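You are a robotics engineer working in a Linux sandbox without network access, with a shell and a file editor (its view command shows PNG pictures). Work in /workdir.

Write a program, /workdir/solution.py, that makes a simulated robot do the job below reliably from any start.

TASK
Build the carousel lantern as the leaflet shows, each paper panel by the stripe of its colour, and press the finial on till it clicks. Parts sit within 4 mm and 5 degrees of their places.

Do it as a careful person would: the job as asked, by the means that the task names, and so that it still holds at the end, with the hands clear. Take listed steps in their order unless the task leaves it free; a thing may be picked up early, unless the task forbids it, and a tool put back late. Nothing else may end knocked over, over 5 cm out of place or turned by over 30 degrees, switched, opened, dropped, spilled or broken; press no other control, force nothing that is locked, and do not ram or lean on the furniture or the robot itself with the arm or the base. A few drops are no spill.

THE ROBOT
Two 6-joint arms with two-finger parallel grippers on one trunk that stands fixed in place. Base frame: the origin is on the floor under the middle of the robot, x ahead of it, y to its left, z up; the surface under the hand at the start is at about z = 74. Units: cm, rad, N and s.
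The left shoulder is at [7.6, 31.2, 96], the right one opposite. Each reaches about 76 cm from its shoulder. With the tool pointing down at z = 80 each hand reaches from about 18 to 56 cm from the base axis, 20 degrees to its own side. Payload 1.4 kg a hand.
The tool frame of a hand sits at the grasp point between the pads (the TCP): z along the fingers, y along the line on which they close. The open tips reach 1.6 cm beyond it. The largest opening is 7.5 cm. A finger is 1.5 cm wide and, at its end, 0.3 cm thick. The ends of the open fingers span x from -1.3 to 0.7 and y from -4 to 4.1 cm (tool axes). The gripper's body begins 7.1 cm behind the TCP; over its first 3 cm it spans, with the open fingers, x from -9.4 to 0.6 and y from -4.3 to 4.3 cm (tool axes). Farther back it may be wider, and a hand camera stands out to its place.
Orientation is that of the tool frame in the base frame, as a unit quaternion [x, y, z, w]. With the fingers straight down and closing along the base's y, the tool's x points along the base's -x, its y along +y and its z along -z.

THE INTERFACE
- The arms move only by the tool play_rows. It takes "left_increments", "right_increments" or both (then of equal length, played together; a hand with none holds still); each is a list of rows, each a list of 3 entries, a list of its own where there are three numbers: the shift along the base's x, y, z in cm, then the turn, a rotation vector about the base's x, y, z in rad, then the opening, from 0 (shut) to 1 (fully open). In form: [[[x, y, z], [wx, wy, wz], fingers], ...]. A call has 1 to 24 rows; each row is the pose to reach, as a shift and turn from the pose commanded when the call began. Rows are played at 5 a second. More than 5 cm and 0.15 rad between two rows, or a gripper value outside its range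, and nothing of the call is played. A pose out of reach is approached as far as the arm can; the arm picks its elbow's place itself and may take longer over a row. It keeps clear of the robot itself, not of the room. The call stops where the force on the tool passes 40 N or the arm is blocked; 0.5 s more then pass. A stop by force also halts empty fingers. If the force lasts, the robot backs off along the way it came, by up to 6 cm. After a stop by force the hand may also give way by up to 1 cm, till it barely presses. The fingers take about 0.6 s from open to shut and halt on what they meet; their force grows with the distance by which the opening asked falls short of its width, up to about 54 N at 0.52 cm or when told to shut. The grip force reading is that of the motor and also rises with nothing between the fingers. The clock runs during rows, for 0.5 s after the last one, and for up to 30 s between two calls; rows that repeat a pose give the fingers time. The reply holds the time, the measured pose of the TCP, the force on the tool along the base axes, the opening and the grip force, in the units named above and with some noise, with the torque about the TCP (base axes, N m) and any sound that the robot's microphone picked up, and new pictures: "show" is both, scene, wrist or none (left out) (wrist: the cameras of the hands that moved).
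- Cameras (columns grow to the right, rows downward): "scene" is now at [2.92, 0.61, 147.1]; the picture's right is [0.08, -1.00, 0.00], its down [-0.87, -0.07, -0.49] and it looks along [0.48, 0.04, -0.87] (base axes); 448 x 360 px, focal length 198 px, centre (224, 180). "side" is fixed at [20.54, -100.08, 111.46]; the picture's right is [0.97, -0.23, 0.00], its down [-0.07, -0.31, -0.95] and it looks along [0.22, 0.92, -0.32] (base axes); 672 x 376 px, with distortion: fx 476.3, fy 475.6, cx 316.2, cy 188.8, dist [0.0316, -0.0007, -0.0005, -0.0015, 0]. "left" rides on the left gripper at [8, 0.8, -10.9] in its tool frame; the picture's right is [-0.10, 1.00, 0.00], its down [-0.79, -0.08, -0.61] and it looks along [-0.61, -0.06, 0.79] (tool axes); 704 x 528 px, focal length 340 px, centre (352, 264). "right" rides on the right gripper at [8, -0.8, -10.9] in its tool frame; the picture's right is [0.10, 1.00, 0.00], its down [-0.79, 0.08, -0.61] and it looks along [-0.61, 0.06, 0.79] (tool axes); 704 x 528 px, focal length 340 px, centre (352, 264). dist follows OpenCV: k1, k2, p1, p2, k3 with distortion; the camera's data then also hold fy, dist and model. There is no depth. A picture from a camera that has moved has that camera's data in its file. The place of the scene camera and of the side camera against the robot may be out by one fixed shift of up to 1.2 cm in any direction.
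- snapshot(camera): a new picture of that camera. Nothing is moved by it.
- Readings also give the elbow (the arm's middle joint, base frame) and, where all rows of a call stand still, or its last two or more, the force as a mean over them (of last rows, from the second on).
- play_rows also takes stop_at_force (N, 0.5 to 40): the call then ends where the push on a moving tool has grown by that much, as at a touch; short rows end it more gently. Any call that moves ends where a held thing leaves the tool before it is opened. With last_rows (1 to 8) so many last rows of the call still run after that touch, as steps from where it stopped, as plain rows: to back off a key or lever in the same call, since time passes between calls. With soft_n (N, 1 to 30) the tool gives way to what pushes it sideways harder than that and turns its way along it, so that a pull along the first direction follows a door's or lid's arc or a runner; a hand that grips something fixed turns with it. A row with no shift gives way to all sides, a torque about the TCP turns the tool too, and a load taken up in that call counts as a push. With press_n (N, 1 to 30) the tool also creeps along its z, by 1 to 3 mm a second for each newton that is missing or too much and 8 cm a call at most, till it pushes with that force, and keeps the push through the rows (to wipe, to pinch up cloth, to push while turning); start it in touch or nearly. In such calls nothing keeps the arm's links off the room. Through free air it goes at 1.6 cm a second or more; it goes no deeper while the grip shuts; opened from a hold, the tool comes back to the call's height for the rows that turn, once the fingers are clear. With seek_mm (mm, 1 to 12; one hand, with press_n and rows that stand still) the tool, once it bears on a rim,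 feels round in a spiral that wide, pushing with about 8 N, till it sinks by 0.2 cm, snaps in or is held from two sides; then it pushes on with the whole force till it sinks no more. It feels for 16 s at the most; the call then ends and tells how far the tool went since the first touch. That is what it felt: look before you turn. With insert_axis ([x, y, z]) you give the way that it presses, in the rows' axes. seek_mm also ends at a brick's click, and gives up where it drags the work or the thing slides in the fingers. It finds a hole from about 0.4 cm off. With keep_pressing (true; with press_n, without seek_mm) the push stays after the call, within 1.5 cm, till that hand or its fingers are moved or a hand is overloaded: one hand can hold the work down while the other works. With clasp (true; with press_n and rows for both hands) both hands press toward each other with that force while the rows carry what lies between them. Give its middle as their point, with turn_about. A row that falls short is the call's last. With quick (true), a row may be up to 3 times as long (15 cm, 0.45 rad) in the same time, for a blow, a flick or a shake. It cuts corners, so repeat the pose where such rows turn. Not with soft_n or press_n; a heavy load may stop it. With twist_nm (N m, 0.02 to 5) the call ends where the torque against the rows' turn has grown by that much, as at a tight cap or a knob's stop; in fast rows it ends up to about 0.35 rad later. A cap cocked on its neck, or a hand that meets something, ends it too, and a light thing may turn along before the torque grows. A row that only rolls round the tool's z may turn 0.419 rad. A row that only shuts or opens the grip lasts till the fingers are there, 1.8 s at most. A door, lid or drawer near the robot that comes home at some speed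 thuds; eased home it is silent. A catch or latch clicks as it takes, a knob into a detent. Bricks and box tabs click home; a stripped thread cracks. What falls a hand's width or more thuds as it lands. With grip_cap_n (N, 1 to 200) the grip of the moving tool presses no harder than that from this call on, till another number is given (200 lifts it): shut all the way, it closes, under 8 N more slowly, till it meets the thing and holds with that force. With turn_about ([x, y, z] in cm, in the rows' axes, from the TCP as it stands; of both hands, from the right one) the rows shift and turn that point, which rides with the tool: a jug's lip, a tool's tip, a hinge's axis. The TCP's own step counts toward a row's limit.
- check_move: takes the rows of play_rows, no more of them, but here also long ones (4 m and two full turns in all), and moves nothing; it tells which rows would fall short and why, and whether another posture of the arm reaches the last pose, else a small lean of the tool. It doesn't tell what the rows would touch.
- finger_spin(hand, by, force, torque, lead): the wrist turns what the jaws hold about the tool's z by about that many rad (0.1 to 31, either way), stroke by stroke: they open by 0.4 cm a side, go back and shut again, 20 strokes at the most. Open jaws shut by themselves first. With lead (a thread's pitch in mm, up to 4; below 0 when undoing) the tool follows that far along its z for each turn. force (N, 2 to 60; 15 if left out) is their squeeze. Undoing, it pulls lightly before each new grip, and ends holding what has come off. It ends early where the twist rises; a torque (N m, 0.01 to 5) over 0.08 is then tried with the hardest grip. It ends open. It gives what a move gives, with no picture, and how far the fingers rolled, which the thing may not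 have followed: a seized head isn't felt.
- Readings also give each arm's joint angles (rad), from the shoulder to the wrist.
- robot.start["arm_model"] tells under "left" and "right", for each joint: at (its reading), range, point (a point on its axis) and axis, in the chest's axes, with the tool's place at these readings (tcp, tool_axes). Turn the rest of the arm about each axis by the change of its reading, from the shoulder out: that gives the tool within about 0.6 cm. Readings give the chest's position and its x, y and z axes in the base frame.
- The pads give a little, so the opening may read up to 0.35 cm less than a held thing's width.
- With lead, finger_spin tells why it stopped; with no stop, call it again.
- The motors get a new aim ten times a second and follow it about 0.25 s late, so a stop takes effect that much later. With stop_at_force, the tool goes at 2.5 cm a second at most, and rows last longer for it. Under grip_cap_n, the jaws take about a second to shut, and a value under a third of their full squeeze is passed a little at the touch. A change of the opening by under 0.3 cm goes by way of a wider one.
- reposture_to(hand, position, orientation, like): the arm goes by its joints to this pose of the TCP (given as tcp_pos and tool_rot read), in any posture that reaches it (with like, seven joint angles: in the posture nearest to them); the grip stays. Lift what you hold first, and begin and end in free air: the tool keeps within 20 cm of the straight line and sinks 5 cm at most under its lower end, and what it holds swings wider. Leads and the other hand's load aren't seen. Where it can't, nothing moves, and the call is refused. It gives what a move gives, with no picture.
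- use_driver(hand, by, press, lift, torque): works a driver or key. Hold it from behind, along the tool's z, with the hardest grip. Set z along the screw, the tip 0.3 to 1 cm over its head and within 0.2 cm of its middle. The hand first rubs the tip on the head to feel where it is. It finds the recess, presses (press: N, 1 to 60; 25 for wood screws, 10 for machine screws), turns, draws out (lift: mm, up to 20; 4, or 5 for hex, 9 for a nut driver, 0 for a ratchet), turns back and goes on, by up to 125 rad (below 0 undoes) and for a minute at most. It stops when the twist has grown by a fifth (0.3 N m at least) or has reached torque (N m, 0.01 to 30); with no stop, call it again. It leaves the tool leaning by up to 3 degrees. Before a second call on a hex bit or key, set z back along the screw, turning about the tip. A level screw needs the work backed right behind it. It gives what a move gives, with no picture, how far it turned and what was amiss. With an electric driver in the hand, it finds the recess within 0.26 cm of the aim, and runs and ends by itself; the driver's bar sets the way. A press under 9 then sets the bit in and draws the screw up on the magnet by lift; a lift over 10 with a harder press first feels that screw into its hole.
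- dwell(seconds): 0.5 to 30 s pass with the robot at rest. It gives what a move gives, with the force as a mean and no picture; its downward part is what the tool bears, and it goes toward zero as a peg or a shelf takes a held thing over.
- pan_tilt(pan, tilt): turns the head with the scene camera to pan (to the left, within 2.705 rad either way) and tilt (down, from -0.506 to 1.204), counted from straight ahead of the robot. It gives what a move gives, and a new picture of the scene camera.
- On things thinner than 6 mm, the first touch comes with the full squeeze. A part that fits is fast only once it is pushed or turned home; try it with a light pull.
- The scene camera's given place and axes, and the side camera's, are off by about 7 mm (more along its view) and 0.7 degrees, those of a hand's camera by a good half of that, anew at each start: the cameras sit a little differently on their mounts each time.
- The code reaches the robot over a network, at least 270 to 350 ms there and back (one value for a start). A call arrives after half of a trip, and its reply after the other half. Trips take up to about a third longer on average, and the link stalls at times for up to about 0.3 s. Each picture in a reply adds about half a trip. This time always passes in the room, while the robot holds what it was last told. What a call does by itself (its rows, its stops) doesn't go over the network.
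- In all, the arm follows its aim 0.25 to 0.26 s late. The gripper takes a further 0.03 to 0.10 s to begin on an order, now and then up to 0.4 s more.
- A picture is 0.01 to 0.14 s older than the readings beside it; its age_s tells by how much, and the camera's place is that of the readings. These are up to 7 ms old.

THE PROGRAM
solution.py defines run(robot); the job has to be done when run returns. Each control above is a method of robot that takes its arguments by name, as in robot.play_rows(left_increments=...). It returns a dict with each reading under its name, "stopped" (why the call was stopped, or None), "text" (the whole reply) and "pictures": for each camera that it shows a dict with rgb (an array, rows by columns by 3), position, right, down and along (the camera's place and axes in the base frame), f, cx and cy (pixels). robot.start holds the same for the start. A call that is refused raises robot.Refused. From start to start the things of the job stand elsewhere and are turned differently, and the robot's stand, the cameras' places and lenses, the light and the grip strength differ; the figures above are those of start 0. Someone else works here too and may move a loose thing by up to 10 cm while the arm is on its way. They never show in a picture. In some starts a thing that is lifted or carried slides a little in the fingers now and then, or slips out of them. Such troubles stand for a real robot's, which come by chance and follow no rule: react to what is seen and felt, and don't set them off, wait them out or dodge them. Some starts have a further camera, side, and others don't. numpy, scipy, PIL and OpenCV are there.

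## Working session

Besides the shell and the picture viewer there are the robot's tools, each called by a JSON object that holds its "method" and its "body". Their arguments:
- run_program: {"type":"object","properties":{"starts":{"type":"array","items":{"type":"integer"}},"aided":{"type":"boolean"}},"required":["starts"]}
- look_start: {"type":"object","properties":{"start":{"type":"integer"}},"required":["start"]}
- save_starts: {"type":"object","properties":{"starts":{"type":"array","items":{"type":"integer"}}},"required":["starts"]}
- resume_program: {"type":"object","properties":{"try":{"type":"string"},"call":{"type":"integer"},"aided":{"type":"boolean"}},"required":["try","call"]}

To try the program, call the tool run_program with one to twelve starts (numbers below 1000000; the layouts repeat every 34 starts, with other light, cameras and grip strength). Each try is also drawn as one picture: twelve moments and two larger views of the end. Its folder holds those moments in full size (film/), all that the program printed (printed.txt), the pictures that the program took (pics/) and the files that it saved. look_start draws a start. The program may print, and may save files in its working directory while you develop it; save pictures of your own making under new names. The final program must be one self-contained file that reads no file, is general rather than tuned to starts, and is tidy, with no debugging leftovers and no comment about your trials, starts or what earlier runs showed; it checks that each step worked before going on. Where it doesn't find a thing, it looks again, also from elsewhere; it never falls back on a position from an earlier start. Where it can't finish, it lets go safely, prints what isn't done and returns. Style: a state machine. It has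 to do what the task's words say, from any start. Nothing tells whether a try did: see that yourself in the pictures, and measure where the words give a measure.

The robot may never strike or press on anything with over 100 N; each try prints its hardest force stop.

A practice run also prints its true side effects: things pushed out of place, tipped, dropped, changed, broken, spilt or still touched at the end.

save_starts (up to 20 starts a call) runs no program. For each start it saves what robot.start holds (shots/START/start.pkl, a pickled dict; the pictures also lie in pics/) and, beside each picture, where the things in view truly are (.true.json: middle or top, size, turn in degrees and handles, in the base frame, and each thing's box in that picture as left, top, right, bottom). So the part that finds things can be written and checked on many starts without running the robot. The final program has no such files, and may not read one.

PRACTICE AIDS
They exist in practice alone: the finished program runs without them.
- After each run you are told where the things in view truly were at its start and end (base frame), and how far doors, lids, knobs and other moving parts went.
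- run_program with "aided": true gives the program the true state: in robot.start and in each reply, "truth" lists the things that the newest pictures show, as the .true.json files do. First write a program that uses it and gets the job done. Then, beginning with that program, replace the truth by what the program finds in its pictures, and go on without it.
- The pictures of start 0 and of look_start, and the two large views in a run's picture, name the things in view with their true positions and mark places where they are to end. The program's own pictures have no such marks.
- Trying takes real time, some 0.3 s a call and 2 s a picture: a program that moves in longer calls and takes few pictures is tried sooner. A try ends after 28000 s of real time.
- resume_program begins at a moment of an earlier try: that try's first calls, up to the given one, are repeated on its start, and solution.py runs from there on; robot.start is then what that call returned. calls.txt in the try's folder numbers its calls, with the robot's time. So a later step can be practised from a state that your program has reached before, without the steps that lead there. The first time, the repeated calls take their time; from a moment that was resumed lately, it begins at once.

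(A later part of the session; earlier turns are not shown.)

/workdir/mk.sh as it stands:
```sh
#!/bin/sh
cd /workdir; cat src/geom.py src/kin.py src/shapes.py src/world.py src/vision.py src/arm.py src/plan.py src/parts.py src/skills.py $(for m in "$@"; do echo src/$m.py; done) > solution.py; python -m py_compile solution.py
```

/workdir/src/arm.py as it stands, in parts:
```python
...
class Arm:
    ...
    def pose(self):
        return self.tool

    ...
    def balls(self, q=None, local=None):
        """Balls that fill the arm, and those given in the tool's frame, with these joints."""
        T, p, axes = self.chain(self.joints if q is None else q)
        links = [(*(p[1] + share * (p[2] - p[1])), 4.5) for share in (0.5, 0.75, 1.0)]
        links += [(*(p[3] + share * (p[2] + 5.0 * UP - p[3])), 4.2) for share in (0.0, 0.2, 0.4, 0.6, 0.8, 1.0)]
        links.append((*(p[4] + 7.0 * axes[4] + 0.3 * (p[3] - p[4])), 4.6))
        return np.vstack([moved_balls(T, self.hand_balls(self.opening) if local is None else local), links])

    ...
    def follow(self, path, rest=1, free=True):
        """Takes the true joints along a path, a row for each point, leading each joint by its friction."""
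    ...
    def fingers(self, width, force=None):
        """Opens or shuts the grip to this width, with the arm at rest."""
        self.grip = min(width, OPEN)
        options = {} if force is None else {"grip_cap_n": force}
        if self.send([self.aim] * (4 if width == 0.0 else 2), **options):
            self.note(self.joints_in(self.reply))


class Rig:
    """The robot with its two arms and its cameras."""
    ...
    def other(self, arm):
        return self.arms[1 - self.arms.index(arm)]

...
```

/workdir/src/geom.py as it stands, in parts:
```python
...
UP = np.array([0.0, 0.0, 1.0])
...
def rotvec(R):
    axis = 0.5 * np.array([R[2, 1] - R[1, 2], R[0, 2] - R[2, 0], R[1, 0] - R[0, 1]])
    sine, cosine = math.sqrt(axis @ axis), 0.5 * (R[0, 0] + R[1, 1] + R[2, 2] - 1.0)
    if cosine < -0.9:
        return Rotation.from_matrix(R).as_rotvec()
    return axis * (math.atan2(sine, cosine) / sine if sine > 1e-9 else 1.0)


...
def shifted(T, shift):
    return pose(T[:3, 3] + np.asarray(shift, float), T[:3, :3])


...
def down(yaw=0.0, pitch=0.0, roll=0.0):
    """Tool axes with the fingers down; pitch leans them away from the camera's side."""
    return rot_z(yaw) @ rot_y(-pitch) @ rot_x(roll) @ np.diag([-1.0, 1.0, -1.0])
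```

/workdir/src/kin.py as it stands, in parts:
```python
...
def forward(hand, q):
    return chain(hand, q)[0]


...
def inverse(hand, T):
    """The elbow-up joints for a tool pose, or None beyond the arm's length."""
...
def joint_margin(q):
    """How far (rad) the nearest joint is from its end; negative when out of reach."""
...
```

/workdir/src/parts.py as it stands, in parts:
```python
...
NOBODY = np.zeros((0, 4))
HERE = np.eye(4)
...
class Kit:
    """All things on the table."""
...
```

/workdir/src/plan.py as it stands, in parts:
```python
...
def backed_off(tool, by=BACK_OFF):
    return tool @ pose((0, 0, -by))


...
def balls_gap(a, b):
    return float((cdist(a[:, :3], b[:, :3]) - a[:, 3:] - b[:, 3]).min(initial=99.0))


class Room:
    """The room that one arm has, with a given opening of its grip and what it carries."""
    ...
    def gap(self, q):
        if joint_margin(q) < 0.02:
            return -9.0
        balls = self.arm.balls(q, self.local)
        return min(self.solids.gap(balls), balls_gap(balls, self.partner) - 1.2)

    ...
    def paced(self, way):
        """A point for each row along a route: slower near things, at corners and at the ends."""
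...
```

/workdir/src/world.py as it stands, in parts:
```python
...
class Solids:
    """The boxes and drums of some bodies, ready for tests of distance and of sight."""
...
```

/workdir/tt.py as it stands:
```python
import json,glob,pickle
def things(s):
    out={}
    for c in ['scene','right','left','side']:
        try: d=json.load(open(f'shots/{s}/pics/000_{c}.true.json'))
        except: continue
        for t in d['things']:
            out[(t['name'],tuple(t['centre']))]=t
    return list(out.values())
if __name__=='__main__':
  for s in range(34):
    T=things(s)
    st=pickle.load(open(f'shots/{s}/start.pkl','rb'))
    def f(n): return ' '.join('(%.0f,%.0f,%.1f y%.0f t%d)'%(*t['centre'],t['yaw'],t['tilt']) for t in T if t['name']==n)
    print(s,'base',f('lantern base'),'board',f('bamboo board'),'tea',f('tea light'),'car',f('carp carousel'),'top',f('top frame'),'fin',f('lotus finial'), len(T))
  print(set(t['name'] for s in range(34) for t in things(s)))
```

View /workdir/start0/pics/000_scene.png

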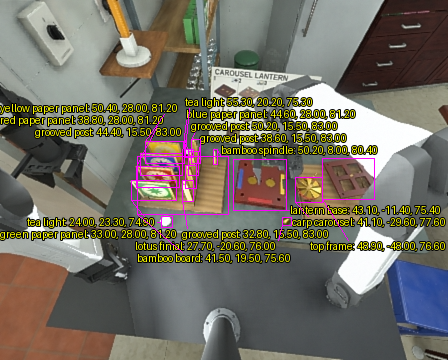

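```bash
cd /workdir && ls runs | tr '\n' ' ' && echo && ls runs/012_start36 | head -30 | tr '\n' ' ' && cat runs/012_start36/log.txt | head -150; grep -h NOTE runs/01*/log.txt | sed 's/^ *[0-9]* NOTE call [0-9]* //' | cut -c1-260 | sort | uniq -c | sort -rn | head -30
```

```text
003_start0 004_start0 005_start0 005_start10 005_start2 006_start0 007_start0 008_start0 008_start2 009_start0 010_start12 010_start16 010_start2 010_start20 010_start25 010_start3 011_start0 011_start12 011_start2 012_start0 012_start11 012_start12 012_start16 012_start20 012_start23 012_start25 012_start32 012_start33 012_start36 012_start7 012_start9 
calls.txt film film.png log.txt p001.pkl p002.pkl p003.pkl p004.pkl p005.pkl p006.pkl p007.pkl p008.pkl p009.pkl p010.pkl p011.pkl p012.pkl p013.pkl p014.pkl p015.pkl p016.pkl p017.pkl p018.pkl p019.pkl p020.pkl p021.pkl p022.pkl p023.pkl p024.pkl p025.pkl p026.pkl   10   PIC 1 scene call 4
  10 go left 3 gap 4.19 from 4.57
  22   PIC 2 left call 7
  22     see base 0.97 chi 0 len 1868 mm[-3.0 -2.7 -8.0] deg[0.7 -0.4 5.7]
  22 go left 2 gap 4.54 from 4.61
  26   PIC 3 left call 9
  26     see base 0.94 chi 1 len 1976 mm[1.7 1.3 -1.5] deg[-0.2 -0.4 0.1]
  26 go left 2 gap 4.61 from 4.66
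  30   PIC 4 left call 11
  30     see base 1.00 chi 1 len 1911 mm[-0.0 1.8 1.7] deg[0.1 0.3 0.0]
  30 rest left 2
  35 go right 2 gap 4.45 from 4.55
  40   PIC 5 right call 14
  40     see base 0.98 chi 0 len 1881 mm[0.7 0.4 -2.7] deg[1.4 0.3 1.8]
  40 go right 2 gap 4.02 from 4.37
  44   PIC 6 right call 16
  44     see base 0.88 chi 1 len 2003 mm[2.1 1.2 -1.7] deg[0.2 -0.1 0.1]
  44 go right 2 gap 3.90 from 3.86
  48   PIC 7 right call 18
  48     see base 0.99 chi 0 len 1932 mm[0.2 -1.3 0.3] deg[-0.1 0.0 -0.0]
  48 rest right 2
  53 go left 2 gap 3.33 from 3.55
  56   PIC 8 left call 21
  56     see base 0.86 chi 1 len 1308 mm[-0.6 -3.0 -2.9] deg[-0.5 -0.0 -0.0]
  56     see rack 0.93 chi 5 len 942 mm[1.4 -0.5 0.4] deg[0.0 0.1 0.0]
  56     see post 1 0.93 chi 1 len 393 mm[0.2 -0.1 -0.1] deg[0.0 0.0 -0.7]
  56     see post 2 0.96 chi 0 len 387 mm[0.1 0.1 -0.1] deg[0.0 -0.0 -0.7]
  56     see post 3 0.93 chi 0 len 379 mm[-0.0 -0.1 0.0] deg[-0.0 0.0 -0.7]
  56     see post 4 0.95 chi 0 len 303 mm[0.1 0.1 -0.1] deg[-0.1 -0.0 -0.2]
  56     see spindle 0.92 chi 0 len 135 mm[-0.1 -0.0 -0.1] deg[-0.1 0.1 -0.0]
  56     see rack 0.93 chi 5 len 1012 mm[-0.1 -0.0 -0.1] deg[-0.0 -0.0 0.0]
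  56 MODE 3
  56 ==== FETCH post 1 1.30 left cpu 6.98
  59 go left 3 gap 1.66 from 4.28
  63   PIC 9 left call 24
  63     see rack 0.93 chi 3 len 1111 mm[1.3 0.2 -0.2] deg[0.2 -0.1 -0.1]
  63     see post 1 0.99 chi 3 len 479 mm[0.1 -0.0 -0.3] deg[-0.1 -0.0 -0.0]
  67   PIC 10 left call 26
  67     see rack 0.86 chi 3 len 1297 mm[-0.7 -0.1 0.0] deg[0.1 0.1 -0.0]
  67     MISS post 1 0.34 chi 14 len 369 
  69     nudge [ -0.  -11.2  18.2  19.8  -8.4   2.9] [ -3.8 -26.2  25.   -1.  -11.4   3. ] [15. 31. 22. 21. 16. 12.]
  70     nudge [ 0.  11.8 -0.  13.6  6.6 -2.8] [ 1.7  5.3 -4.6 -0.7  9.5 -4.1] [15.  31.  17.9 33.6 16.  12. ]
  72     nudge [-0.   9.3  0.  18.7 -6.7  2.9] [ 0.7  5.8 -7.9  9.1 -5.9  7.3] [15.  34.4 17.9 33.6 13.5 11.8]
  73     nudge [-0.   8.8  0.  19.7  0.  -2.9] [-0.3  2.3 -3.9  5.1  0.9 -3.6] [15.  36.2 17.9 33.6 13.6 10.4]
  73 set mm[-7.1 -0.9 -0.6] deg[0.6 -1.5 -0.4]
  75 grip post 1 1.74 51.70
  75   PIC 11 left call 32
  75     see post 1 0.71 chi 0 len 281 mm[1.5 -1.0 0.3] deg[-0.4 -0.6 -0.1]
  78   PIC 12 left call 34
  78     see post 1 0.72 chi 4 len 452 mm[-0.9 0.1 0.0] deg[-0.2 -0.2 -0.0]
  78 held mm[-7.2 -0.8 0.1] deg[0.0 -0.7 -0.2]
  78 go left 3 gap 1.80 from 1.35
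  83   PIC 13 left call 36
  83     see base 0.96 chi 1 len 1890 mm[-0.5 -0.3 0.5] deg[0.1 -0.0 0.1]
  83     see post 1 0.68 chi 7 len 315 mm[0.7 -0.1 -0.2] deg[0.2 1.4 -0.1]
  83 go right 2 gap 2.91 from 2.92
  89   PIC 14 left call 38
  89     see base 0.95 chi 2 len 1890 mm[0.0 -0.2 0.0] deg[0.0 -0.0 0.0]
  89     see post 1 0.73 chi 3 len 325 mm[0.2 -0.0 -0.1] deg[0.1 0.6 0.0]
  89   PIC 15 right call 39
  89     see base 0.70 chi 1 len 863 mm[0.1 1.7 -0.9] deg[0.0 0.0 -0.1]
  89     see post 1 0.94 chi 111 len 383 mm[-1.6 4.0 -0.9] deg[-1.3 2.7 0.2]
  92   PIC 16 left call 41
  92     see base 0.96 chi 0 len 1930 mm[0.2 0.8 0.1] deg[0.1 0.0 -0.1]
  92     see post 1 0.73 chi 43 len 300 mm[0.5 -4.1 1.7] deg[1.5 0.4 0.2]
  92   PIC 17 right call 42
  92     see base 0.76 chi 4 len 851 mm[-0.1 -0.1 -0.0] deg[-0.0 0.0 -0.0]
  92     see post 1 0.95 chi 2 len 356 mm[-0.2 -0.0 0.1] deg[0.0 -0.1 -0.1]
  92   lined [ 1.8  2.3 -2.2] [-1.4 -0.7  0. ]
  95     nudge [ 0.   5.2  0.  -0.  11.3 -0. ] [-0.4 16.8  3.5 -2.9 14.1 -0.3] [15.  39.5 17.9 33.6 13.6  7.2]
  96     nudge [  0.  -15.4  -0.    0.   -6.1   2.5] [  2.6  -4.6  -0.3  -0.5 -12.6  -0.9] [15.  23.3 17.9 33.6 14.2  7.2]
  98     nudge [ -0.  -11.   -0.    0.    9.3   0. ] [-0.5 -8.6  0.   0.1 10.3  0.5] [15.  28.8 17.9 33.6 11.2 11.3]
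  99     nudge [ 0.   0.  -0.   0.  -0.   2.2] [-0.5  0.5 -0.4  1.1  0.   1.6] [15.  33.5 17.9 33.6 10.4 11.3]
 100     nudge [ 0.   0.   0.  -0.  -0.   1.1] [-0.1 -0.1 -0.2  0.  -0.   0. ] [15.  33.5 17.9 33.6 10.4 12.1]
 100   PIC 18 left call 48
 100     see base 0.98 chi 1 len 1920 mm[0.2 -0.5 -0.4] deg[-0.1 -0.1 -0.0]
 100     see post 1 0.71 chi 14 len 318 mm[0.1 -0.0 -0.1] deg[0.0 -0.0 -0.1]
 100   PIC 19 right call 49
 100     see base 0.71 chi 1 len 856 mm[-0.1 0.1 -0.0] deg[-0.0 0.0 -0.0]
 100     see post 1 0.91 chi 5 len 426 mm[-0.3 0.0 0.2] deg[0.0 0.0 -0.0]
 100   lined [ 0.1  0.1 -0.5] [-2.1 -0.5 -0.2]
 103     nudge [-0.  0.  0. -0. -0. -0.] [-1.5 -0.4  2.3 -2.8  1.5 -0. ] [15.  33.5 17.9 33.6 10.4 13.4]
 105     nudge [ 0.  0. -0.  0. -0. -0.] [-0.3 -0.   0.   0.  -0.1  0.1] [15.  33.5 17.9 33.6 10.4 13.4]
 106     nudge [ 0.  0. -0.  0. -0. -2.] [-0.3 -0.3  0.3 -0.2 -0.6  0.2] [15.  33.5 17.9 33.6 10.4  9.6]
 108     nudge [ 0.  0. -0.  0. -0. -0.] [0. 0. 0. 0. 0. 0.] [15.  33.5 17.9 33.6 10.4 13.4]
 109     nudge [ 0.  0. -0.  0. -0. -0.] [0. 0. 0. 0. 0. 0.] [15.  33.5 17.9 33.6 10.4 13.4]
 109   PIC 20 left call 55
 109     see base 0.98 chi 1 len 1920 mm[0.0 -0.1 0.0] deg[-0.0 0.0 -0.0]
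 109     see post 1 0.71 chi 16 len 315 mm[0.1 -0.0 -0.1] deg[-0.0 -0.0 -0.1]
 109   PIC 21 right call 56
 109     see base 0.71 chi 7 len 869 mm[-0.3 0.1 -0.1] deg[-0.0 0.0 -0.0]
 109     see post 1 0.96 chi 2 len 410 mm[-0.1 0.0 0.1] deg[0.0 0.0 0.0]
 109   lined [ 0.1  0.2 -0.5] [-2.1 -0.5 -0.2]
 112     nudge [-0.  0.  0. -0. -0. -0.] [-0.6 -0.4  2.3 -2.9  1.2 -0.3] [15.  33.5 17.9 33.6 10.4 13.4]
 113     nudge [-0.   0.  -0.   0.  -0.  -2.6] [ 0.7 -0.2  0.3 -0.1 -0.2 -3.4] [15.  33.5 17.9 33.6 10.4 12.3]
 115     nudge [-0.   0.  -0.   0.  -0.   3.2] [-1.1 -0.  -0.2  0.3  0.6  5. ] [15.  33.5 17.9 33.6 10.4 13.4]
 116     nudge [-0.   0.  -0.   0.  -0.  -3.8] [ 1.3 -0.   0.1 -0.1 -0.2 -7.8] [15.  33.5 17.9 33.6 10.4 11.4]
 118     nudge [-0.   0.  -0.   0.  -0.   6.2] [ 0.1 -0.2  0.1 -0.2 -0.6  8.2] [15.  33.5 17.9 33.6 10.4 11.3]
 118   PIC 22 left call 62
 118     see base 0.99 chi 1 len 1932 mm[-0.2 -0.3 0.2] deg[-0.0 0.0 -0.0]
 118     see post 1 0.73 chi 29 len 313 mm[0.9 -0.2 -0.7] deg[-0.1 0.2 0.2]
 118   PIC 23 right call 63
 118     see base 0.77 chi 1 len 869 mm[0.2 0.1 -0.2] deg[0.0 -0.0 -0.0]
 118     see post 1 0.93 chi 28 len 410 mm[-1.2 0.7 0.7] deg[0.1 -0.1 0.2]
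 118   lined [ 0.2 -0.2 -0.5] [-2.  -0.6 -0.7]
 120     nudge [-0.   0.   0.  -0.   0.   2.4] [-2.5 -0.9  3.3 -3.6  1.3  0.3] [15.  33.5 17.9 33.6 10.4  8.8]
 122     nudge [-0.  0. -0.  0. -0.  1.] [-1.3  0.2 -0.3  0.  -0.1  1.7] [15.  33.5 17.9 33.6 10.4 11.3]
 123     nudge [ 0.   0.  -0.   0.  -0.  -2.8] [ 0.2 -0.1  0.1 -0.1 -0.1 -1.2] [15.  33.5 17.9 33.6 10.4  7.2]
 125     nudge [ 0.   0.  -0.   0.  -0.  -1.6] [ 0.7  0.1 -0.2 -0.2  0.1 -0.3] [15.  33.5 17.9 33.6 10.4  9.1]
 126     nudge [-0.   0.  -0.   0.  -0.  -1.5] [-0.4 -0.1 -0.1  0.5  0.5 -0.8] [15.  33.5 17.9 33.6 10.4 10.6]
 130   PIC 24 left call 70
 130     see base 0.98 chi 2 len 1887 mm[0.5 -0.1 -0.5] deg[0.0 -0.1 0.1]
 130     see post 1 0.73 chi 23 len 293 mm[0.4 -0.7 -0.2] deg[-0.1 -0.1 -0.3]
 130   PIC 25 right call 71
 130     see base 0.72 chi 1 len 839 mm[-0.2 -0.1 0.1] deg[-0.0 0.0 -0.0]
 130     see post 1 0.98 chi 6 len 385 mm[-0.2 0.0 0.1] deg[0.0 0.1 -0.0]
 130 >> c post 1 mm[-0.5 0.7 -5.0] deg[6.8 5.5 0.3] byread [-2.1  2.1 -1.3] F [-3.2  1.8  4.1] lag [ -0.4  20.7   1.  -17.   -0.6  -0.9]
 135   PIC 26 left call 73
 135     see base 0.93 chi 0 len 1799 mm[-0.3 -0.3 0.0] deg[-0.0 -0.0 0.1]
 135     see post 1 0.72 chi 9 len 237 mm[0.1 -0.0 -0.2] deg[-0.0 -0.0 -0.0]
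 135   PIC 27 right call 74
 135     see base 0.72 chi 3 len 839 mm[-0.1 0.0 -0.1] deg[0.0 -0.0 -0.0]
 135     see post 1 0.99 chi 6 len 312 mm[-0.3 0.0 0.2] deg[0.0 -0.1 0.1]
 135 >> seat post 1 mm[0.1 0.0 -20.2] deg[-0.1 -0.1 0.3] byread [  0.2  -0.4 -20.3] F [ 2.5 -4.1  0.3] lag [  4.  -14.1  22.1 -21.4 -12.  -13.6]
 140   PIC 28 left call 77
 140     see base 0.98 chi 2 len 1595 mm[-0.3 0.6 1.1] deg[0.1 0.0 0.0]
 140     see post 1 0.99 chi 0 len 359 mm[0.0 -0.3 1.1] deg[0.4 0.3 -0.2]
 140   PIC 29 right call 78
 140     see base 0.72 chi 1 len 839 mm[-0.0 -0.0 -0.0] deg[0.0 0.0 -0.0]
 140     see post 1 0.98 chi 1 len 738 mm[0.2 -0.0 -0.0] deg[-0.0 -0.2 -0.0]
 140 >> DONE post 1 mm[-0.0 -0.0 0.2] deg[0.2 -0.1 -0.1]
 140 ==== FETCH post 2 1.80 left cpu 12.42
 144 go left 4 gap 2.17 from 2.01
 151   PIC 30 left call 82
 151     see rack 0.92 chi 1 len 1027 mm[-1.4 -0.0 -0.3] deg[0.1 0.2 -0.1]
 151     see post 2 0.90 chi 9 len 288 mm[0.6 -0.4 -0.6] deg[-0.2 -0.2 0.1]
 154   PIC 31 left call 84
 154     see rack 0.87 chi 1 len 921 mm[0.5 0.3 -0.2] deg[-0.0 -0.1 0.1]
 154     see post 2 0.76 chi 27 len 291 mm[-1.0 -0.8 -0.3] deg[-0.2 0.5 -0.2]
 156     nudge [ 0.  -0.   0.  -7.  -8.5 -3.9] [-0.3 -4.4  5.8 -2.6 -7.6 -8.4] [15.  33.5 17.9 21.   9.6 11.4]
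 158     nudge [ 0.   0.  -0.  -9.8 -1.9  0. ] [ -0.5  -0.4   0.2 -10.4  -0.6   0.7] [15.  33.5 17.9 23.8 10.3 10.5]
 158 set mm[0.4 -0.0 0.4] deg[-0.5 -0.2 0.4]
 160 grip post 2 1.71 52.00
 160   PIC 32 left call 88
 160     see post 2 0.71 chi 2 len 268 mm[0.2 3.0 -0.5] deg[1.2 -0.3 0.4]
 163   PIC 33 left call 90
 163     see post 2 0.63 chi 3 len 402 mm[0.4 -3.3 -0.7] deg[-2.2 -0.3 -0.0]
 163 held mm[-1.6 -0.0 0.0] deg[0.3 0.8 0.4]
 163 rest right 2
 167 go left 3 gap 1.80 from 1.09
      9 play_rows ['stops so far: 1, the hardest at 40 N'] None
      8 play_rows ['stops so far: 1'] None
      2 play_rows ['left hand out of reach, approached as far as the arm can: row 3 (row 3: the arm would meet the other arm; short by 0.4 cm and 0.017 rad)'] None
      2 play_rows ['left hand out of reach, approached as far as the arm can: row 2 (row 2: the arm would meet the other arm; short by 0.3 cm and 0.017 rad)'] None
      2 play_rows ['heard: snap'] None
      1 reposture_to ['stops so far: 1, the hardest at 40 N'] None
      1 reposture_to ['stops so far: 1'] None
      1 play_rows ['the left tool went since the first touch: [0.03, 0.01, -0.07]'] None
      1 play_rows ['the left tool went since the first touch: [-0.03, -0.01, -0.04]'] None
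      1 play_rows ['stops so far: 1, the hardest at 40 N', 'stopped in row 3 (right hand): the force on the tool passed its limit at 40 N (the readings are from after the stop); the commanded pose is now the measured one'] stopped in row 3 (right hand): the force on t
      1 play_rows ['stops so far: 1', 'stopped in row 3 (right hand): the arm was blocked; the commanded pose is now the measured one'] stopped in row 3 (right hand): the arm was blocked; the commanded pose is now the measured one
      1 play_rows ['left hand out of reach, approached as far as the arm can: row 6 (row 6: the arm would meet the other arm; short by 0.4 cm and 0.017 rad)'] None
      1 play_rows ['left hand out of reach, approached as far as the arm can: row 5 (row 5: the arm would meet the other arm; short by 0.6 cm and 0.035 rad)'] None
      1 play_rows ['left hand out of reach, approached as far as the arm can: row 5 (row 5: the arm would meet the other arm; short by 0.4 cm and 0.017 rad)'] None
      1 play_rows ['left hand out of reach, approached as far as the arm can: row 4 (row 4: the arm would meet the other arm; short by 0.5 cm and 0.035 rad)'] None
      1 play_rows ['left hand out of reach, approached as far as the arm can: row 4 (row 4: the arm would meet the other arm; short by 0.4 cm and 0.0 rad)'] None
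      1 play_rows ['left hand out of reach, approached as far as the arm can: row 2 (row 2: the arm would meet the other arm; short by 2.3 cm and 0.07 rad)'] None
      1 play_rows ['left hand out of reach, approached as far as the arm can: row 2 (row 2: the arm would meet the other arm; short by 1.1 cm and 0.052 rad)'] None
      1 play_rows ['left hand out of reach, approached as far as the arm can: row 2 (row 2: the arm would meet the other arm; short by 0.6 cm and 0.017 rad)'] None
      1 play_rows ['left hand out of reach, approached as far as the arm can: row 2 (row 2: the arm would meet the other arm; short by 0.5 cm and 0.0 rad)'] None
      1 play_rows ['left hand out of reach, approached as far as the arm can: row 2 (row 2: the arm would meet the other arm; short by 0.4 cm and 0.017 rad)'] None
      1 play_rows ['left hand out of reach, approached as far as the arm can: row 2 (row 2: the arm would meet the other arm; short by 0.3 cm and 0.0 rad)'] None
      1 play_rows ['left hand out of reach, approached as far as the arm can: row 1 (row 1: the arm would meet the other arm; short by 0.5 cm and 0.017 rad)'] None
      1 play_rows ['left hand out of reach, approached as far as the arm can: row 1 (row 1: the arm would meet the other arm; short by 0.4 cm and 0.017 rad)'] None
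      1 play_rows ['left hand out of reach, approached as far as the arm can: row 1 (row 1: the arm would meet the other arm; short by 0.3 cm and 0.017 rad)'] None
      1 play_rows ["left hand out of reach, approached as far as the arm can: row 10 (row 10: the arm would meet the robot's body; short by 0.9 cm and 0.0 rad)"] None
```

```bash
cd /workdir && python tt.py; cat t10.py
```

```text
0 base (43,-11,75.4 y-94 t0) board (42,20,75.6 y-90 t0) tea (55,20,75.3 y-96 t17) (24,23,74.9 y148 t0) car (41,-30,77.6 y-97 t0) top (49,-48,76.6 y105 t0) fin (28,-21,76.0 y179 t0) 16
1 base (45,-6,75.4 y-109 t0) board (46,24,75.6 y-90 t0) tea (44,15,75.7 y-159 t0) (29,-10,74.9 y-17 t0) car (51,-28,79.9 y-85 t0) top (47,-49,76.6 y116 t0) fin (41,-31,76.8 y-107 t0) 16
2 base (42,-3,75.4 y87 t0) board (39,-34,77.3 y-87 t0) tea (32,16,75.7 y-178 t0) (25,42,74.9 y26 t0) car (43,-24,79.9 y-87 t0) top (43,-44,76.6 y24 t0) fin (31,-20,76.8 y-103 t0) 16
3 base (32,-2,75.4 y-97 t0) board (42,30,75.6 y-90 t0) tea (26,21,74.9 y74 t0) (54,8,74.9 y-52 t0) car (46,-24,79.9 y-94 t0) top (49,-40,76.6 y82 t0) fin (29,-28,76.8 y-28 t0) 16
4 base (46,-0,75.4 y84 t0) board (46,-35,77.3 y-84 t0) tea (43,18,75.7 y139 t0) (30,24,74.9 y36 t0) car (49,-24,79.9 y-84 t0) top (45,-49,76.3 y-154 t5) fin (34,-28,76.8 y170 t0) 16
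5 base (49,-3,75.4 y-97 t0) board (46,30,75.6 y-90 t0) tea (30,48,74.9 y85 t0) (31,20,74.9 y162 t0) car (53,-24,79.9 y-93 t0) top (55,-47,76.5 y-32 t5) fin (31,-22,76.0 y147 t0) 16
6 base (42,-4,75.4 y90 t0) board (46,24,75.6 y-90 t0) tea (32,22,74.9 y-57 t0) (72,18,74.9 y37 t0) car (54,-23,77.2 y-157 t7) top (47,-50,76.6 y-23 t5) fin (35,-26,76.8 y-35 t0) 16
7 base (46,-18,75.4 y-93 t0) board (46,14,75.6 y-90 t0) tea (29,17,74.9 y35 t0) (36,36,74.9 y-140 t0) car (43,-38,77.6 y7 t0) top (49,-59,76.6 y-31 t0) fin (30,-37,76.0 y-77 t0) 16
8 base (52,-10,75.4 y-88 t0) board (52,20,75.6 y-90 t0) tea (44,43,74.9 y114 t0) (34,-3,74.9 y118 t0) car (50,-34,77.6 y-29 t0) top (53,-55,76.6 y27 t5) fin (38,-18,76.0 y-40 t0) 16
9 base (36,-8,75.4 y164 t0) board (42,24,75.6 y-90 t0) tea (25,34,74.9 y56 t0) (29,28,75.7 y-178 t0) car (46,-29,79.9 y-94 t0) top (34,-50,76.6 y-123 t5) fin (31,-23,76.8 y-32 t0) 16
10 base (48,-10,75.4 y-88 t0) board (46,20,75.6 y-90 t0) tea (30,-15,74.9 y60 t0) (38,41,74.9 y47 t0) car (48,-33,79.9 y-91 t0) top (44,-54,76.6 y149 t0) fin (33,-22,76.0 y-114 t0) 16
11 base (43,-10,75.4 y-99 t0) board (40,-42,77.3 y-95 t0) tea (28,16,75.4 y176 t21) (57,20,74.9 y-56 t0) car (52,-34,77.6 y-95 t5) top (36,-53,76.6 y49 t5) fin (31,-34,76.8 y-18 t0) 16
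12 base (40,-2,75.4 y93 t0) board (46,30,75.6 y-90 t0) tea (30,20,74.9 y89 t0) (31,31,74.9 y-29 t0) car (52,-23,79.9 y-86 t0) top (52,-42,76.6 y42 t0) fin (37,-27,76.8 y-175 t0) 16
13 base (45,-3,75.4 y-103 t0) board (52,30,75.6 y-90 t0) tea (47,19,75.7 y81 t0) (66,4,74.9 y177 t0) car (56,-24,79.9 y-88 t0) top (51,-48,76.4 y29 t5) fin (47,-27,76.8 y-159 t0) 16
14 base (50,-2,75.4 y97 t0) board (47,30,75.6 y-94 t0) tea (61,36,75.6 y166 t27) (34,6,74.9 y-109 t0) car (49,-22,79.9 y-88 t0) top (52,-47,76.4 y28 t5) fin (35,-20,76.8 y-130 t0) 16
15 base (50,-6,75.4 y-89 t0) board (47,-39,77.3 y-91 t0) tea (32,-10,74.9 y-6 t0) (31,13,74.9 y-48 t0) car (56,-27,77.8 y-102 t6) top (46,-48,76.6 y174 t0) fin (39,-20,76.0 y-96 t0) 16
16 base (34,3,75.4 y88 t0) board (42,-28,77.3 y-90 t0) tea (26,18,74.9 y-171 t0) (25,30,74.9 y151 t0) car (51,-9,77.2 y-2 t6) top (37,-36,76.6 y98 t0) fin (33,-21,76.8 y-32 t0) 16
17 base (40,-12,75.4 y-166 t0) board (46,-42,77.3 y-89 t0) tea (56,-15,74.9 y-69 t0) (30,13,74.9 y-37 t0) car (50,-32,79.9 y-89 t0) top (38,-49,76.6 y-24 t0) fin (36,-31,76.8 y-111 t0) 16
18 base (49,-8,75.4 y-99 t0) board (45,-39,77.3 y-90 t0) tea (30,8,74.9 y-93 t0) (33,-15,74.9 y-178 t0) car (44,-28,77.6 y-28 t0) top (45,-50,76.6 y1 t0) fin (28,-26,75.4 y90 t90) 16
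19 base (41,-14,75.4 y177 t0) board (46,20,75.6 y-78 t0) tea (33,17,75.4 y-146 t18) (64,15,74.9 y138 t0) car (50,-35,79.9 y-95 t0) top (49,-58,76.4 y7 t5) fin (35,-35,76.8 y-153 t0) 16
20 base (44,-14,75.4 y-94 t0) board (42,-44,77.3 y-90 t0) tea (25,-18,74.9 y158 t0) (25,26,74.9 y104 t0) car (46,-33,79.9 y-90 t0) top (39,-54,76.6 y47 t0) fin (25,-30,76.0 y112 t0) 16
21 base (33,-2,75.4 y-70 t0) board (36,30,75.6 y-90 t0) tea (20,31,74.9 y-17 t0) (60,42,74.9 y102 t0) car (43,-23,79.9 y-90 t0) top (37,-49,76.2 y-157 t5) fin (21,-20,76.0 y112 t0) 16
22 base (49,-5,75.4 y-85 t0) board (44,-36,77.3 y-86 t0) tea (30,19,74.9 y161 t0) (74,38,74.9 y-114 t0) car (53,-24,77.8 y-14 t2) top (51,-50,76.3 y-97 t5) fin (44,-22,76.8 y-79 t0) 16
23 base (42,-0,75.4 y-81 t0) board (42,30,75.6 y-90 t0) tea (24,-12,74.9 y-176 t0) (26,21,74.9 y-111 t0) car (44,-23,79.9 y-85 t0) top (41,-46,76.5 y-118 t5) fin (30,-13,75.4 y-9 t90) 16
24 base (53,-17,75.4 y-106 t0) board (52,14,75.6 y-90 t0) tea (70,20,74.9 y-95 t0) (46,37,74.9 y123 t0) car (47,-42,77.6 y-168 t0) top (46,-62,76.5 y-144 t5) fin (38,-39,76.8 y-111 t0) 16
25 base (44,-8,75.4 y-84 t0) board (42,24,75.6 y-90 t0) tea (22,26,74.9 y-25 t0) (24,12,74.9 y-39 t0) car (44,-28,79.9 y-94 t0) top (37,-50,76.5 y52 t5) fin (34,-24,76.8 y-50 t0) 16
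26 base (48,-4,75.4 y-92 t0) board (50,-34,77.3 y-90 t0) tea (36,13,74.9 y-127 t0) (71,28,74.9 y-5 t0) car (54,-23,79.9 y-90 t0) top (53,-47,76.5 y-40 t5) fin (43,-30,76.8 y-21 t0) 16
27 base (33,-10,75.4 y-178 t0) board (42,20,75.6 y-90 t0) tea (32,40,74.9 y127 t0) (60,16,74.9 y176 t0) car (41,-32,77.8 y147 t3) top (49,-55,76.6 y174 t5) fin (26,-25,76.0 y-1 t0) 16
28 base (45,-12,75.4 y92 t0) board (46,20,75.6 y-93 t0) tea (33,27,75.6 y6 t27) (30,-20,74.9 y-39 t0) car (47,-32,79.9 y-80 t0) top (39,-52,76.6 y-163 t0) fin (32,-31,76.8 y-108 t0) 16
29 base (47,-16,75.4 y-96 t0) board (46,14,75.6 y-90 t0) tea (62,15,74.9 y-132 t0) (39,2,75.7 y-150 t0) car (51,-38,79.9 y-86 t0) top (50,-58,76.6 y2 t0) fin (31,-23,76.0 y-7 t0) 16
30 base (55,-3,75.4 y-100 t0) board (48,-34,77.3 y-96 t0) tea (36,-3,74.9 y-36 t0) (36,18,74.9 y-57 t0) car (53,-24,79.9 y-96 t0) top (44,-40,76.6 y77 t0) fin (44,-19,76.8 y-55 t0) 16
31 base (49,-7,75.4 y88 t0) board (47,-38,77.3 y-91 t0) tea (33,-2,74.9 y6 t0) (30,30,74.9 y-171 t0) car (52,-28,79.9 y-91 t0) top (53,-51,76.5 y-92 t5) fin (31,-18,76.0 y-120 t0) 16
32 base (42,-10,75.4 y-88 t0) board (42,20,75.6 y-90 t0) tea (37,9,75.7 y-102 t0) (25,28,74.9 y55 t0) car (43,-31,77.6 y136 t0) top (39,-51,76.6 y145 t0) fin (26,-21,76.0 y80 t0) 16
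33 base (44,-6,75.4 y-81 t0) board (46,24,75.6 y-90 t0) tea (66,24,74.9 y-58 t0) (28,16,74.9 y146 t0) car (46,-26,77.8 y-40 t2) top (42,-45,76.6 y81 t0) fin (30,-31,76.0 y-146 t0) 16
{'red paper panel', 'green paper panel', 'tea light', 'grooved post', 'bamboo spindle', 'yellow paper panel', 'blue paper panel', 'carp carousel', 'bamboo board', 'lotus finial', 'lantern base', 'top frame'}
import tt
exec(open('off.py').read())
for s in map(int,sys.argv[1:]):
    t0=time.time();rig=Rig(Stub(pickle.load(open(f'shots/{s}/start.pkl','rb'))));kit=kit_from_truth(rig,tt.things(s));w=rig.world;out=[]
    parts=kit.lights+[kit.spindle,kit.carousel]+kit.posts+sorted(kit.panels,key=lambda p:p.pose()[0,3])+[kit.frame,kit.finial]
    for p in parts:
        pl=p.places();t1=time.time()
        if isinstance(p,Post): pl=[max(pl,key=lambda T:T[0,3]-.5*T[1,3])]
        P=Placing(p,pl);b=P.best_pick()
        out.append(p.name[:2]+':'+('%s%.0f%s'%(b[1].hand[0],b[0],'' if P.direct(b[1],b[2])[0]<9 else 'H') if b[0]<math.inf else 'NO')+('(%.0fs)'%(time.time()-t1) if time.time()-t1>3 else ''));p.parent=None;p.local=pl[0]
    print(s,kit.base.pose()[:2,3].round(),kit.rack.pose()[:2,3].round(),' '.join(out),'%.0fs'%(time.time()-t0),flush=True)
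```

```bash
cd /workdir && (timeout 500 python t10.py $(seq 0 2 33) > /tmp/t10a.txt & timeout 500 python t10.py $(seq 1 2 33) > /tmp/t10b.txt; wait); cat /tmp/t10a.txt /tmp/t10b.txt | sort -n; grep -h " grip " runs/01[012]*/log.txt | awk '{print $3,$(NF-1),$NF}' | sort | uniq -c | sort -k2 | tr '\n' ';'; grep -l "robot's body" runs/*/log.txt; grep -h -B6 -A3 "robot's body" runs/*/log.txt | cut -c1-220
```

```text
0 [ 43. -11.] [42. 20.] te:NO te:r1 sp:l0 ca:r0 po:l19H po:l2 po:r2 po:l1 gr:r1 re:r1 bl:l2 ye:l15H fr:r0 fi:r0 4s
1 [45. -6.] [46. 24.] te:r2 te:r1 sp:l0 ca:r0 po:l16H po:r3 po:l2 po:l1 gr:r4 re:l4 bl:l3 ye:NO fr:r0 fi:r0 6s
2 [42. -3.] [42. 30.] te:l1 te:l1 sp:l0 ca:r0 po:l16H po:l1 po:l2 po:l1 gr:l1 re:l5 bl:l2 ye:l1 fr:r0 fi:r0 5s
3 [32. -2.] [42. 30.] te:l2 te:l1 sp:l0 ca:r0 po:l4 po:l1 po:l2 po:l1 gr:l1 re:l0 bl:l0 ye:l1 fr:r0 fi:r0 7s
4 [46. -0.] [46. 30.] te:l1 te:l2 sp:l0 ca:r0 po:l16H po:l3 po:l2 po:l1 gr:l1 re:l11H bl:l2 ye:l4 fr:r1 fi:r1 4s
5 [49. -3.] [46. 30.] te:l1 te:r1 sp:l0 ca:r1 po:l16H po:r3 po:l2 po:l1 gr:l13H re:l1 bl:l1 ye:l21H fr:r1 fi:r1 5s
6 [42. -4.] [46. 24.] te:l4 te:NO sp:l0 ca:r0 po:l16H po:l1 po:l2 po:l1 gr:l1 re:l8 bl:l8 ye:NO fr:r0 fi:r0 3s
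7 [ 46. -18.] [46. 14.] te:r1 te:l2 sp:r1 ca:r0 po:r4 po:r2 po:r2 po:l1 gr:r6 re:r2 bl:l4 ye:r21H fr:r1 fi:r0 4s
8 [ 52. -10.] [52. 20.] te:l4 te:r1 sp:l1 ca:r1 po:NO po:r3 po:r4 po:l1 gr:NO re:r11H bl:NO ye:NO fr:r1 fi:r1 4s
9 [36. -8.] [42. 24.] te:l2 te:l4 sp:l0 ca:r0 po:l17H po:l1 po:l2 po:l1 gr:r3 re:l0 bl:l11H ye:l2 fr:r0 fi:r0 6s
10 [ 48. -10.] [46. 20.] te:r1 te:l2 sp:l1 ca:r0 po:l23H po:r3 po:r3 po:l1 gr:NO re:r3 bl:l6 ye:NO fr:r0 fi:r1 5s
11 [ 43. -10.] [42. 20.] te:l4 te:l6 sp:l0 ca:r0 po:r18H po:l2 po:r2 po:l1 gr:r1 re:r1 bl:l2 ye:r12H fr:r0 fi:r0 4s
12 [40. -2.] [46. 30.] te:l1 te:l2 sp:l0 ca:r0 po:l17H po:l1 po:l2 po:l1 gr:l0 re:l2 bl:l2 ye:l4 fr:r0 fi:r0 5s
13 [45. -3.] [52. 30.] te:l2 te:l2 sp:l0 ca:r0 po:l16H po:l3 po:l3 po:l1 gr:l11H re:l1 bl:l3 ye:NO fr:r1 fi:r1 3s
14 [50. -2.] [47. 30.] te:NO te:r1 sp:l0 ca:r1 po:l20H po:l2 po:l5 po:l1 gr:l1 re:l7 bl:l3 ye:l3 fr:r1 fi:r1 3s
15 [50. -6.] [46. 24.] te:r1 te:r1 sp:l0 ca:r1 po:l17H po:r3 po:l4 po:l1 gr:NO re:l2 bl:l3 ye:NO fr:r1 fi:r1 5s
16 [34.  3.] [42. 34.] te:r1 te:l1 sp:l0 ca:r0 po:l2 po:l1 po:l2 po:l1 gr:l0 re:l1 bl:l1 ye:l0 fr:r0 fi:r0 4s
17 [ 40. -12.] [46. 20.] te:r1 te:r1 sp:l0 ca:r0 po:r3 po:l1 po:l20H po:l1 gr:r1 re:r3 bl:l8 ye:NO fr:r0 fi:r0 4s
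18 [49. -8.] [46. 24.] te:r1 te:r1 sp:l1 ca:r0 po:l18H po:r3 po:l3 po:l1 gr:r4 re:l5 bl:l3 ye:NO fr:r1 fi:r3 4s
19 [ 41. -14.] [46. 19.] te:l4 te:l5 sp:l0 ca:r0 po:r6 po:l2 po:r2 po:l1 gr:r1 re:l1 bl:l17H ye:l2 fr:r0 fi:r0 5s
20 [ 44. -14.] [42. 20.] te:r1 te:l1 sp:l1 ca:r0 po:r5 po:l2 po:r2 po:l1 gr:r2 re:r1 bl:r4 ye:l16H fr:r0 fi:r0 4s
21 [33. -2.] [36. 30.] te:NO te:l2 sp:l0 ca:r0 po:l3 po:l2 po:l1 po:l1 gr:l0 re:l0 bl:l1 ye:l6 fr:r0 fi:r1 3s
22 [49. -5.] [46. 24.] te:l1 te:NO sp:l0 ca:r0 po:l23H po:r3 po:l5 po:l1 gr:r16H re:l2 bl:l3 ye:NO fr:r2 fi:r1 4s
23 [42. -0.] [42. 30.] te:l1 te:l2 sp:l0 ca:r0 po:l16H po:l1 po:l2 po:l1 gr:l2 re:l0 bl:l0 ye:l3 fr:r0 fi:NO 4s
24 [ 53. -17.] [52. 14.] te:NO te:l2 sp:r1 ca:r0 po:NO po:r3 po:r2 po:l2 gr:NO re:r4 bl:r12H ye:NO fr:r1 fi:r1 4s
25 [44. -8.] [42. 24.] te:l2 te:r1 sp:l0 ca:r0 po:l17H po:l1 po:r5 po:l1 gr:r5 re:l2 bl:l2 ye:l13H fr:r0 fi:r0 6s
26 [48. -4.] [52. 30.] te:r1 te:NO sp:l0 ca:r0 po:l17H po:l2 po:l3 po:l1 gr:l15H re:l1 bl:l3 ye:NO fr:r1 fi:r1 3s
27 [ 33. -10.] [42. 20.] te:l3 te:l2 sp:l0 ca:r0 po:r9 po:l1 po:r2 po:l1 gr:r1 re:l2 bl:l3 ye:l2 fr:r0 fi:r1 5s
28 [ 45. -12.] [46. 20.] te:l5 te:r1 sp:l1 ca:r0 po:l21H po:r2 po:r4 po:l1 gr:r1 re:r16H bl:l13H ye:NO fr:r0 fi:r0 4s
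29 [ 47. -16.] [46. 14.] te:NO te:r1 sp:r1 ca:r0 po:r6 po:r2 po:r2 po:l1 gr:r3 re:r1 bl:l3 ye:r20H fr:r0 fi:r0 5s
30 [55. -3.] [52. 30.] te:r1 te:l1 sp:l1 ca:r1 po:l16H po:r5 po:l4 po:l1 gr:NO re:l4 bl:l4 ye:NO fr:r2 fi:l2 3s
31 [49. -7.] [46. 24.] te:r1 te:l2 sp:l1 ca:r0 po:l17H po:r3 po:l4 po:l1 gr:r4 re:NO bl:l12H ye:NO fr:r1 fi:r1 6s
32 [ 42. -10.] [42. 20.] te:r2 te:l2 sp:l0 ca:r0 po:r6 po:l2 po:r2 po:l1 gr:r2 re:r1 bl:l2 ye:l16H fr:r0 fi:r0 6s
33 [44. -6.] [46. 24.] te:l6 te:l1 sp:l0 ca:r0 po:l19H po:l1 po:l4 po:l1 gr:r11H re:l1 bl:l2 ye:NO fr:r0 fi:r0 4s
      1 carousel 1.24 58.50;      1 carousel 1.24 58.80;      1 finial 2.62 51.70;      1 finial 2.66 56.00;      1 green 0.31 51.70;      1 post 0.02 40.20;      1 post 1.70 55.90;      1 post 1.71 49.90;      1 post 1.71 52.00;      1 post 1.72 51.10;      1 post 1.73 51.30;      1 post 1.73 55.00;      1 post 1.74 51.70;      1 post 1.74 53.60;      1 post 1.75 54.60;      1 post 1.75 55.20;      1 red 0.29 53.10;      1 red 0.32 55.10;      1 spindle 1.44 55.70;      1 spindle 1.44 58.70;      1 spindle 1.45 53.70;      1 spindle 1.46 51.80;      1 spindle 1.47 59.20;      1 tea 0.02 39.20;      1 tea 0.03 0.00;      1 tea 3.43 29.00;      1 tea 3.45 30.70;      1 tea 3.45 30.90;      1 tea 3.46 26.90;      1 tea 3.46 28.80;      1 tea 3.47 27.40;runs/010_start25/log.txt
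  69     see post 4 0.89 chi 0 len 99 mm[0.0 0.0 0.0] deg[-0.0 0.1 -0.1]
  69     see rack 0.96 chi 7 len 1051 mm[-0.0 0.0 0.1] deg[0.0 -0.1 0.0]
  69 ==== FETCH tea light 1 1.59 left
  72 go left 2 gap 1.93 from 1.75
  76   PIC 9 left call 26
  76     see tea light 1 0.87 chi 1 len 216 mm[-1.6 -0.3 2.0] deg[-0.3 -0.0 0.0]
  80 NOTE call 27 play_rows ["left hand out of reach, approached as far as the arm can: row 10 (row 10: the arm would meet the robot's body; short by 0.9 cm and 0.0 rad)"] None
  80   PIC 10 left call 28
  80     see tea light 1 0.87 chi 1 len 283 mm[0.1 -1.6 0.9] deg[-0.1 -0.0 -0.1]
  86 set mm[0.8 -6.6 -12.4] deg[3.7 -1.0 0.7]
```

```bash
cd /workdir && cat > src/ex10.py <<'EOF'
def run(robot):
    import pickle
    rig=Rig(robot);w=rig.world;L,R=rig.arms;kit=Kit(rig);out=[];rng=np.random.default_rng(int(abs(robot.start['left_tcp_pos'][0])*100))
    def move(a,T): a.follow(Room(a,partner=NOBODY).paced([a.joints,inverse(a.hand,T)]))
    def check(a,Ts,tag):
        S=forward(a.hand,a.aim)
        rows=[[(T[:3,3]-S[:3,3]).tolist(),rotvec(T[:3,:3]@S[:3,:3].T).tolist(),a.grip/7.5] for T in Ts]
        try: r=robot.check_move(**{a.hand+'_increments':rows});t=r['text']
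        except Exception as e: t='EXC '+str(e)
        out.append((tag,a.hand,inverse(a.hand,Ts[-1]),rig.other(a).read.copy(),a.opening,rig.other(a).opening,t))
    move(R,pose([24,-38,108],down(0,.5)));move(L,pose([32,24,100],down(0,.3)));L.fingers(5.6)
    tr=Solids([(kit.trunk.shape,HERE)]);n=0
    while n<130:
        T=pose([rng.uniform(18,32),rng.uniform(-15,48),rng.uniform(75.5,80)],down(rng.uniform(-2.2,2.2),rng.uniform(-.6,.8),rng.uniform(-.2,.2)));q=inverse('left',T)
        if joint_margin(q)<.1 or joint_margin(inverse('left',shifted(T,15*UP)))<.03: continue
        g=tr.gap(L.balls(q))
        if not -1<g<4: continue
        n+=1;check(L,[shifted(T,(6,0,20)),shifted(T,15*UP),T],'trunk')
    move(L,pose([30,30,108],down(-.5,.6)))
    for k,(P,Rr) in enumerate((((36,0,102),down(.9,.9)),((40,-3,100),down(.6,.4)),((38,-2,104),down(1.2,1.2)))):
        move(R,pose(P,Rr));R.fingers(1.8);L.fingers(3.8);n=0
        while n<90:
            T=pose(np.array(P)+rng.normal(size=3)*[6,4,6]+[0,4,0],down(rng.uniform(-2,.3),rng.uniform(0,1.5),rng.uniform(-.9,.9)));q=inverse('left',T)
            if joint_margin(q)<.1: continue
            g=balls_gap(L.balls(q),R.balls());B=backed_off(T,9);qb=inverse('left',B)
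            if not .3<g<4.5 or joint_margin(qb)<.03 or balls_gap(L.balls(qb),R.balls())<4.5: continue
            n+=1;check(L,[shifted(B,(0,8,3)),B,T],'arm')
    pickle.dump(out,open('checks.pkl','wb'))
def log(*a): pass
EOF
./mk.sh ex10
```

```text
(no output)
```

{"method": "run_program", "body": {"starts": [3,16]}}

```text
start 3: the program ran to its end; ended at 146 s after 413 calls; force stops 0; side effects: none; picture: runs/013_start3/film.png
truly, at the start (base frame, cm): lantern base middle [32.0, -1.7, 75.4], turned -97.0 degrees; grooved post middle [32.8, 25.5, 83.0], turned -90.0 degrees; grooved post middle [38.6, 25.5, 83.0], turned -90.0 degrees; grooved post middle [44.4, 25.5, 83.0], turned -90.0 degrees; grooved post middle [50.2, 25.5, 83.0], turned -90.0 degrees; green paper panel middle [33.0, 38.0, 81.2], turned -90.0 degrees; red paper panel middle [38.8, 38.0, 81.2], turned -90.0 degrees; blue paper panel middle [44.6, 38.0, 81.2], turned -90.0 degrees; yellow paper panel middle [50.4, 38.0, 81.2], turned -90.0 degrees; tea light middle [26.0, 21.2, 74.9], turned 74.0 degrees; tea light middle [53.7, 8.2, 74.9], turned -52.0 degrees; bamboo spindle middle [50.2, 18.0, 80.4], turned -90.0 degrees; carp carousel middle [46.1, -24.0, 79.9], turned -94.0 degrees; top frame middle [48.7, -40.1, 76.6], turned 82.0 degrees; lotus finial middle [28.9, -28.1, 76.8], turned -28.0 degrees; bamboo board middle [41.5, 29.5, 75.6], turned -90.0 degrees
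truly, at the end (base frame, cm): lantern base middle [32.0, -1.7, 75.4], turned -97.0 degrees; grooved post middle [32.8, 25.5, 83.0], turned -90.0 degrees; grooved post middle [38.6, 25.5, 83.0], turned -90.0 degrees; grooved post middle [44.4, 25.5, 83.0], turned -90.0 degrees; grooved post middle [50.2, 25.5, 83.0], turned -90.0 degrees; green paper panel middle [33.0, 38.0, 81.2], turned -90.0 degrees; red paper panel middle [38.8, 38.0, 81.2], turned -90.0 degrees; blue paper panel middle [44.6, 38.0, 81.2], turned -90.0 degrees; yellow paper panel middle [50.4, 38.0, 81.2], turned -90.0 degrees; tea light middle [26.0, 21.2, 74.9], turned 74.0 degrees; tea light middle [53.7, 8.2, 74.9], turned -52.0 degrees; bamboo spindle middle [50.2, 18.0, 80.4], turned -90.0 degrees; carp carousel middle [46.1, -24.0, 79.9], turned -94.0 degrees; top frame middle [48.7, -40.1, 76.6], turned 82.0 degrees; lotus finial middle [28.9, -28.1, 76.8], turned -28.0 degrees; bamboo board middle [41.5, 29.5, 75.6], turned -90.0 degrees

start 16: the program ran to its end; ended at 176 s after 413 calls; force stops 0; side effects: none; picture: runs/013_start16/film.png
truly, at the start (base frame, cm): lantern base middle [34.3, 2.8, 75.4], turned 88.0 degrees; grooved post middle [32.8, 30.5, 83.0], turned -90.0 degrees; grooved post middle [38.6, 30.5, 83.0], turned -90.0 degrees; grooved post middle [44.4, 30.5, 83.0], turned -90.0 degrees; grooved post middle [50.2, 30.5, 83.0], turned -90.0 degrees; green paper panel middle [33.0, 43.0, 81.2], turned -90.0 degrees; red paper panel middle [38.8, 43.0, 81.2], turned -90.0 degrees; blue paper panel middle [44.6, 43.0, 81.2], turned -90.0 degrees; yellow paper panel middle [50.4, 43.0, 81.2], turned -90.0 degrees; tea light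 middle [26.0, 17.6, 74.9], turned -171.0 degrees; tea light middle [24.6, 30.5, 74.9], turned 151.0 degrees; bamboo spindle middle [50.2, 23.0, 80.4], turned -90.0 degrees; carp carousel middle [50.9, -9.0, 77.2], turned -2.0 degrees; top frame middle [36.7, -36.0, 76.6], turned 98.0 degrees; lotus finial middle [32.9, -20.8, 76.8], turned -32.0 degrees; bamboo board middle [41.5, -28.5, 77.3], turned -90.0 degrees
truly, at the end (base frame, cm): lantern base middle [34.3, 2.8, 75.4], turned 88.0 degrees; grooved post middle [32.8, 30.5, 83.0], turned -90.0 degrees; grooved post middle [38.6, 30.5, 83.0], turned -90.0 degrees; grooved post middle [44.4, 30.5, 83.0], turned -90.0 degrees; grooved post middle [50.2, 30.5, 83.0], turned -90.0 degrees; green paper panel middle [33.0, 43.0, 81.2], turned -90.0 degrees; red paper panel middle [38.8, 43.0, 81.2], turned -90.0 degrees; blue paper panel middle [44.6, 43.0, 81.2], turned -90.0 degrees; yellow paper panel middle [50.4, 43.0, 81.2], turned -90.0 degrees; tea light middle [26.0, 17.6, 74.9], turned -171.0 degrees; tea light middle [24.6, 30.5, 74.9], turned 151.0 degrees; bamboo spindle middle [50.2, 23.0, 80.4], turned -90.0 degrees; carp carousel middle [50.9, -9.0, 77.2], turned -2.0 degrees; top frame middle [36.7, -36.0, 76.6], turned 98.0 degrees; lotus finial middle [32.9, -20.8, 76.8], turned -32.0 degrees; bamboo board middle [41.5, 34.5, 75.6], turned -90.0 degrees
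```

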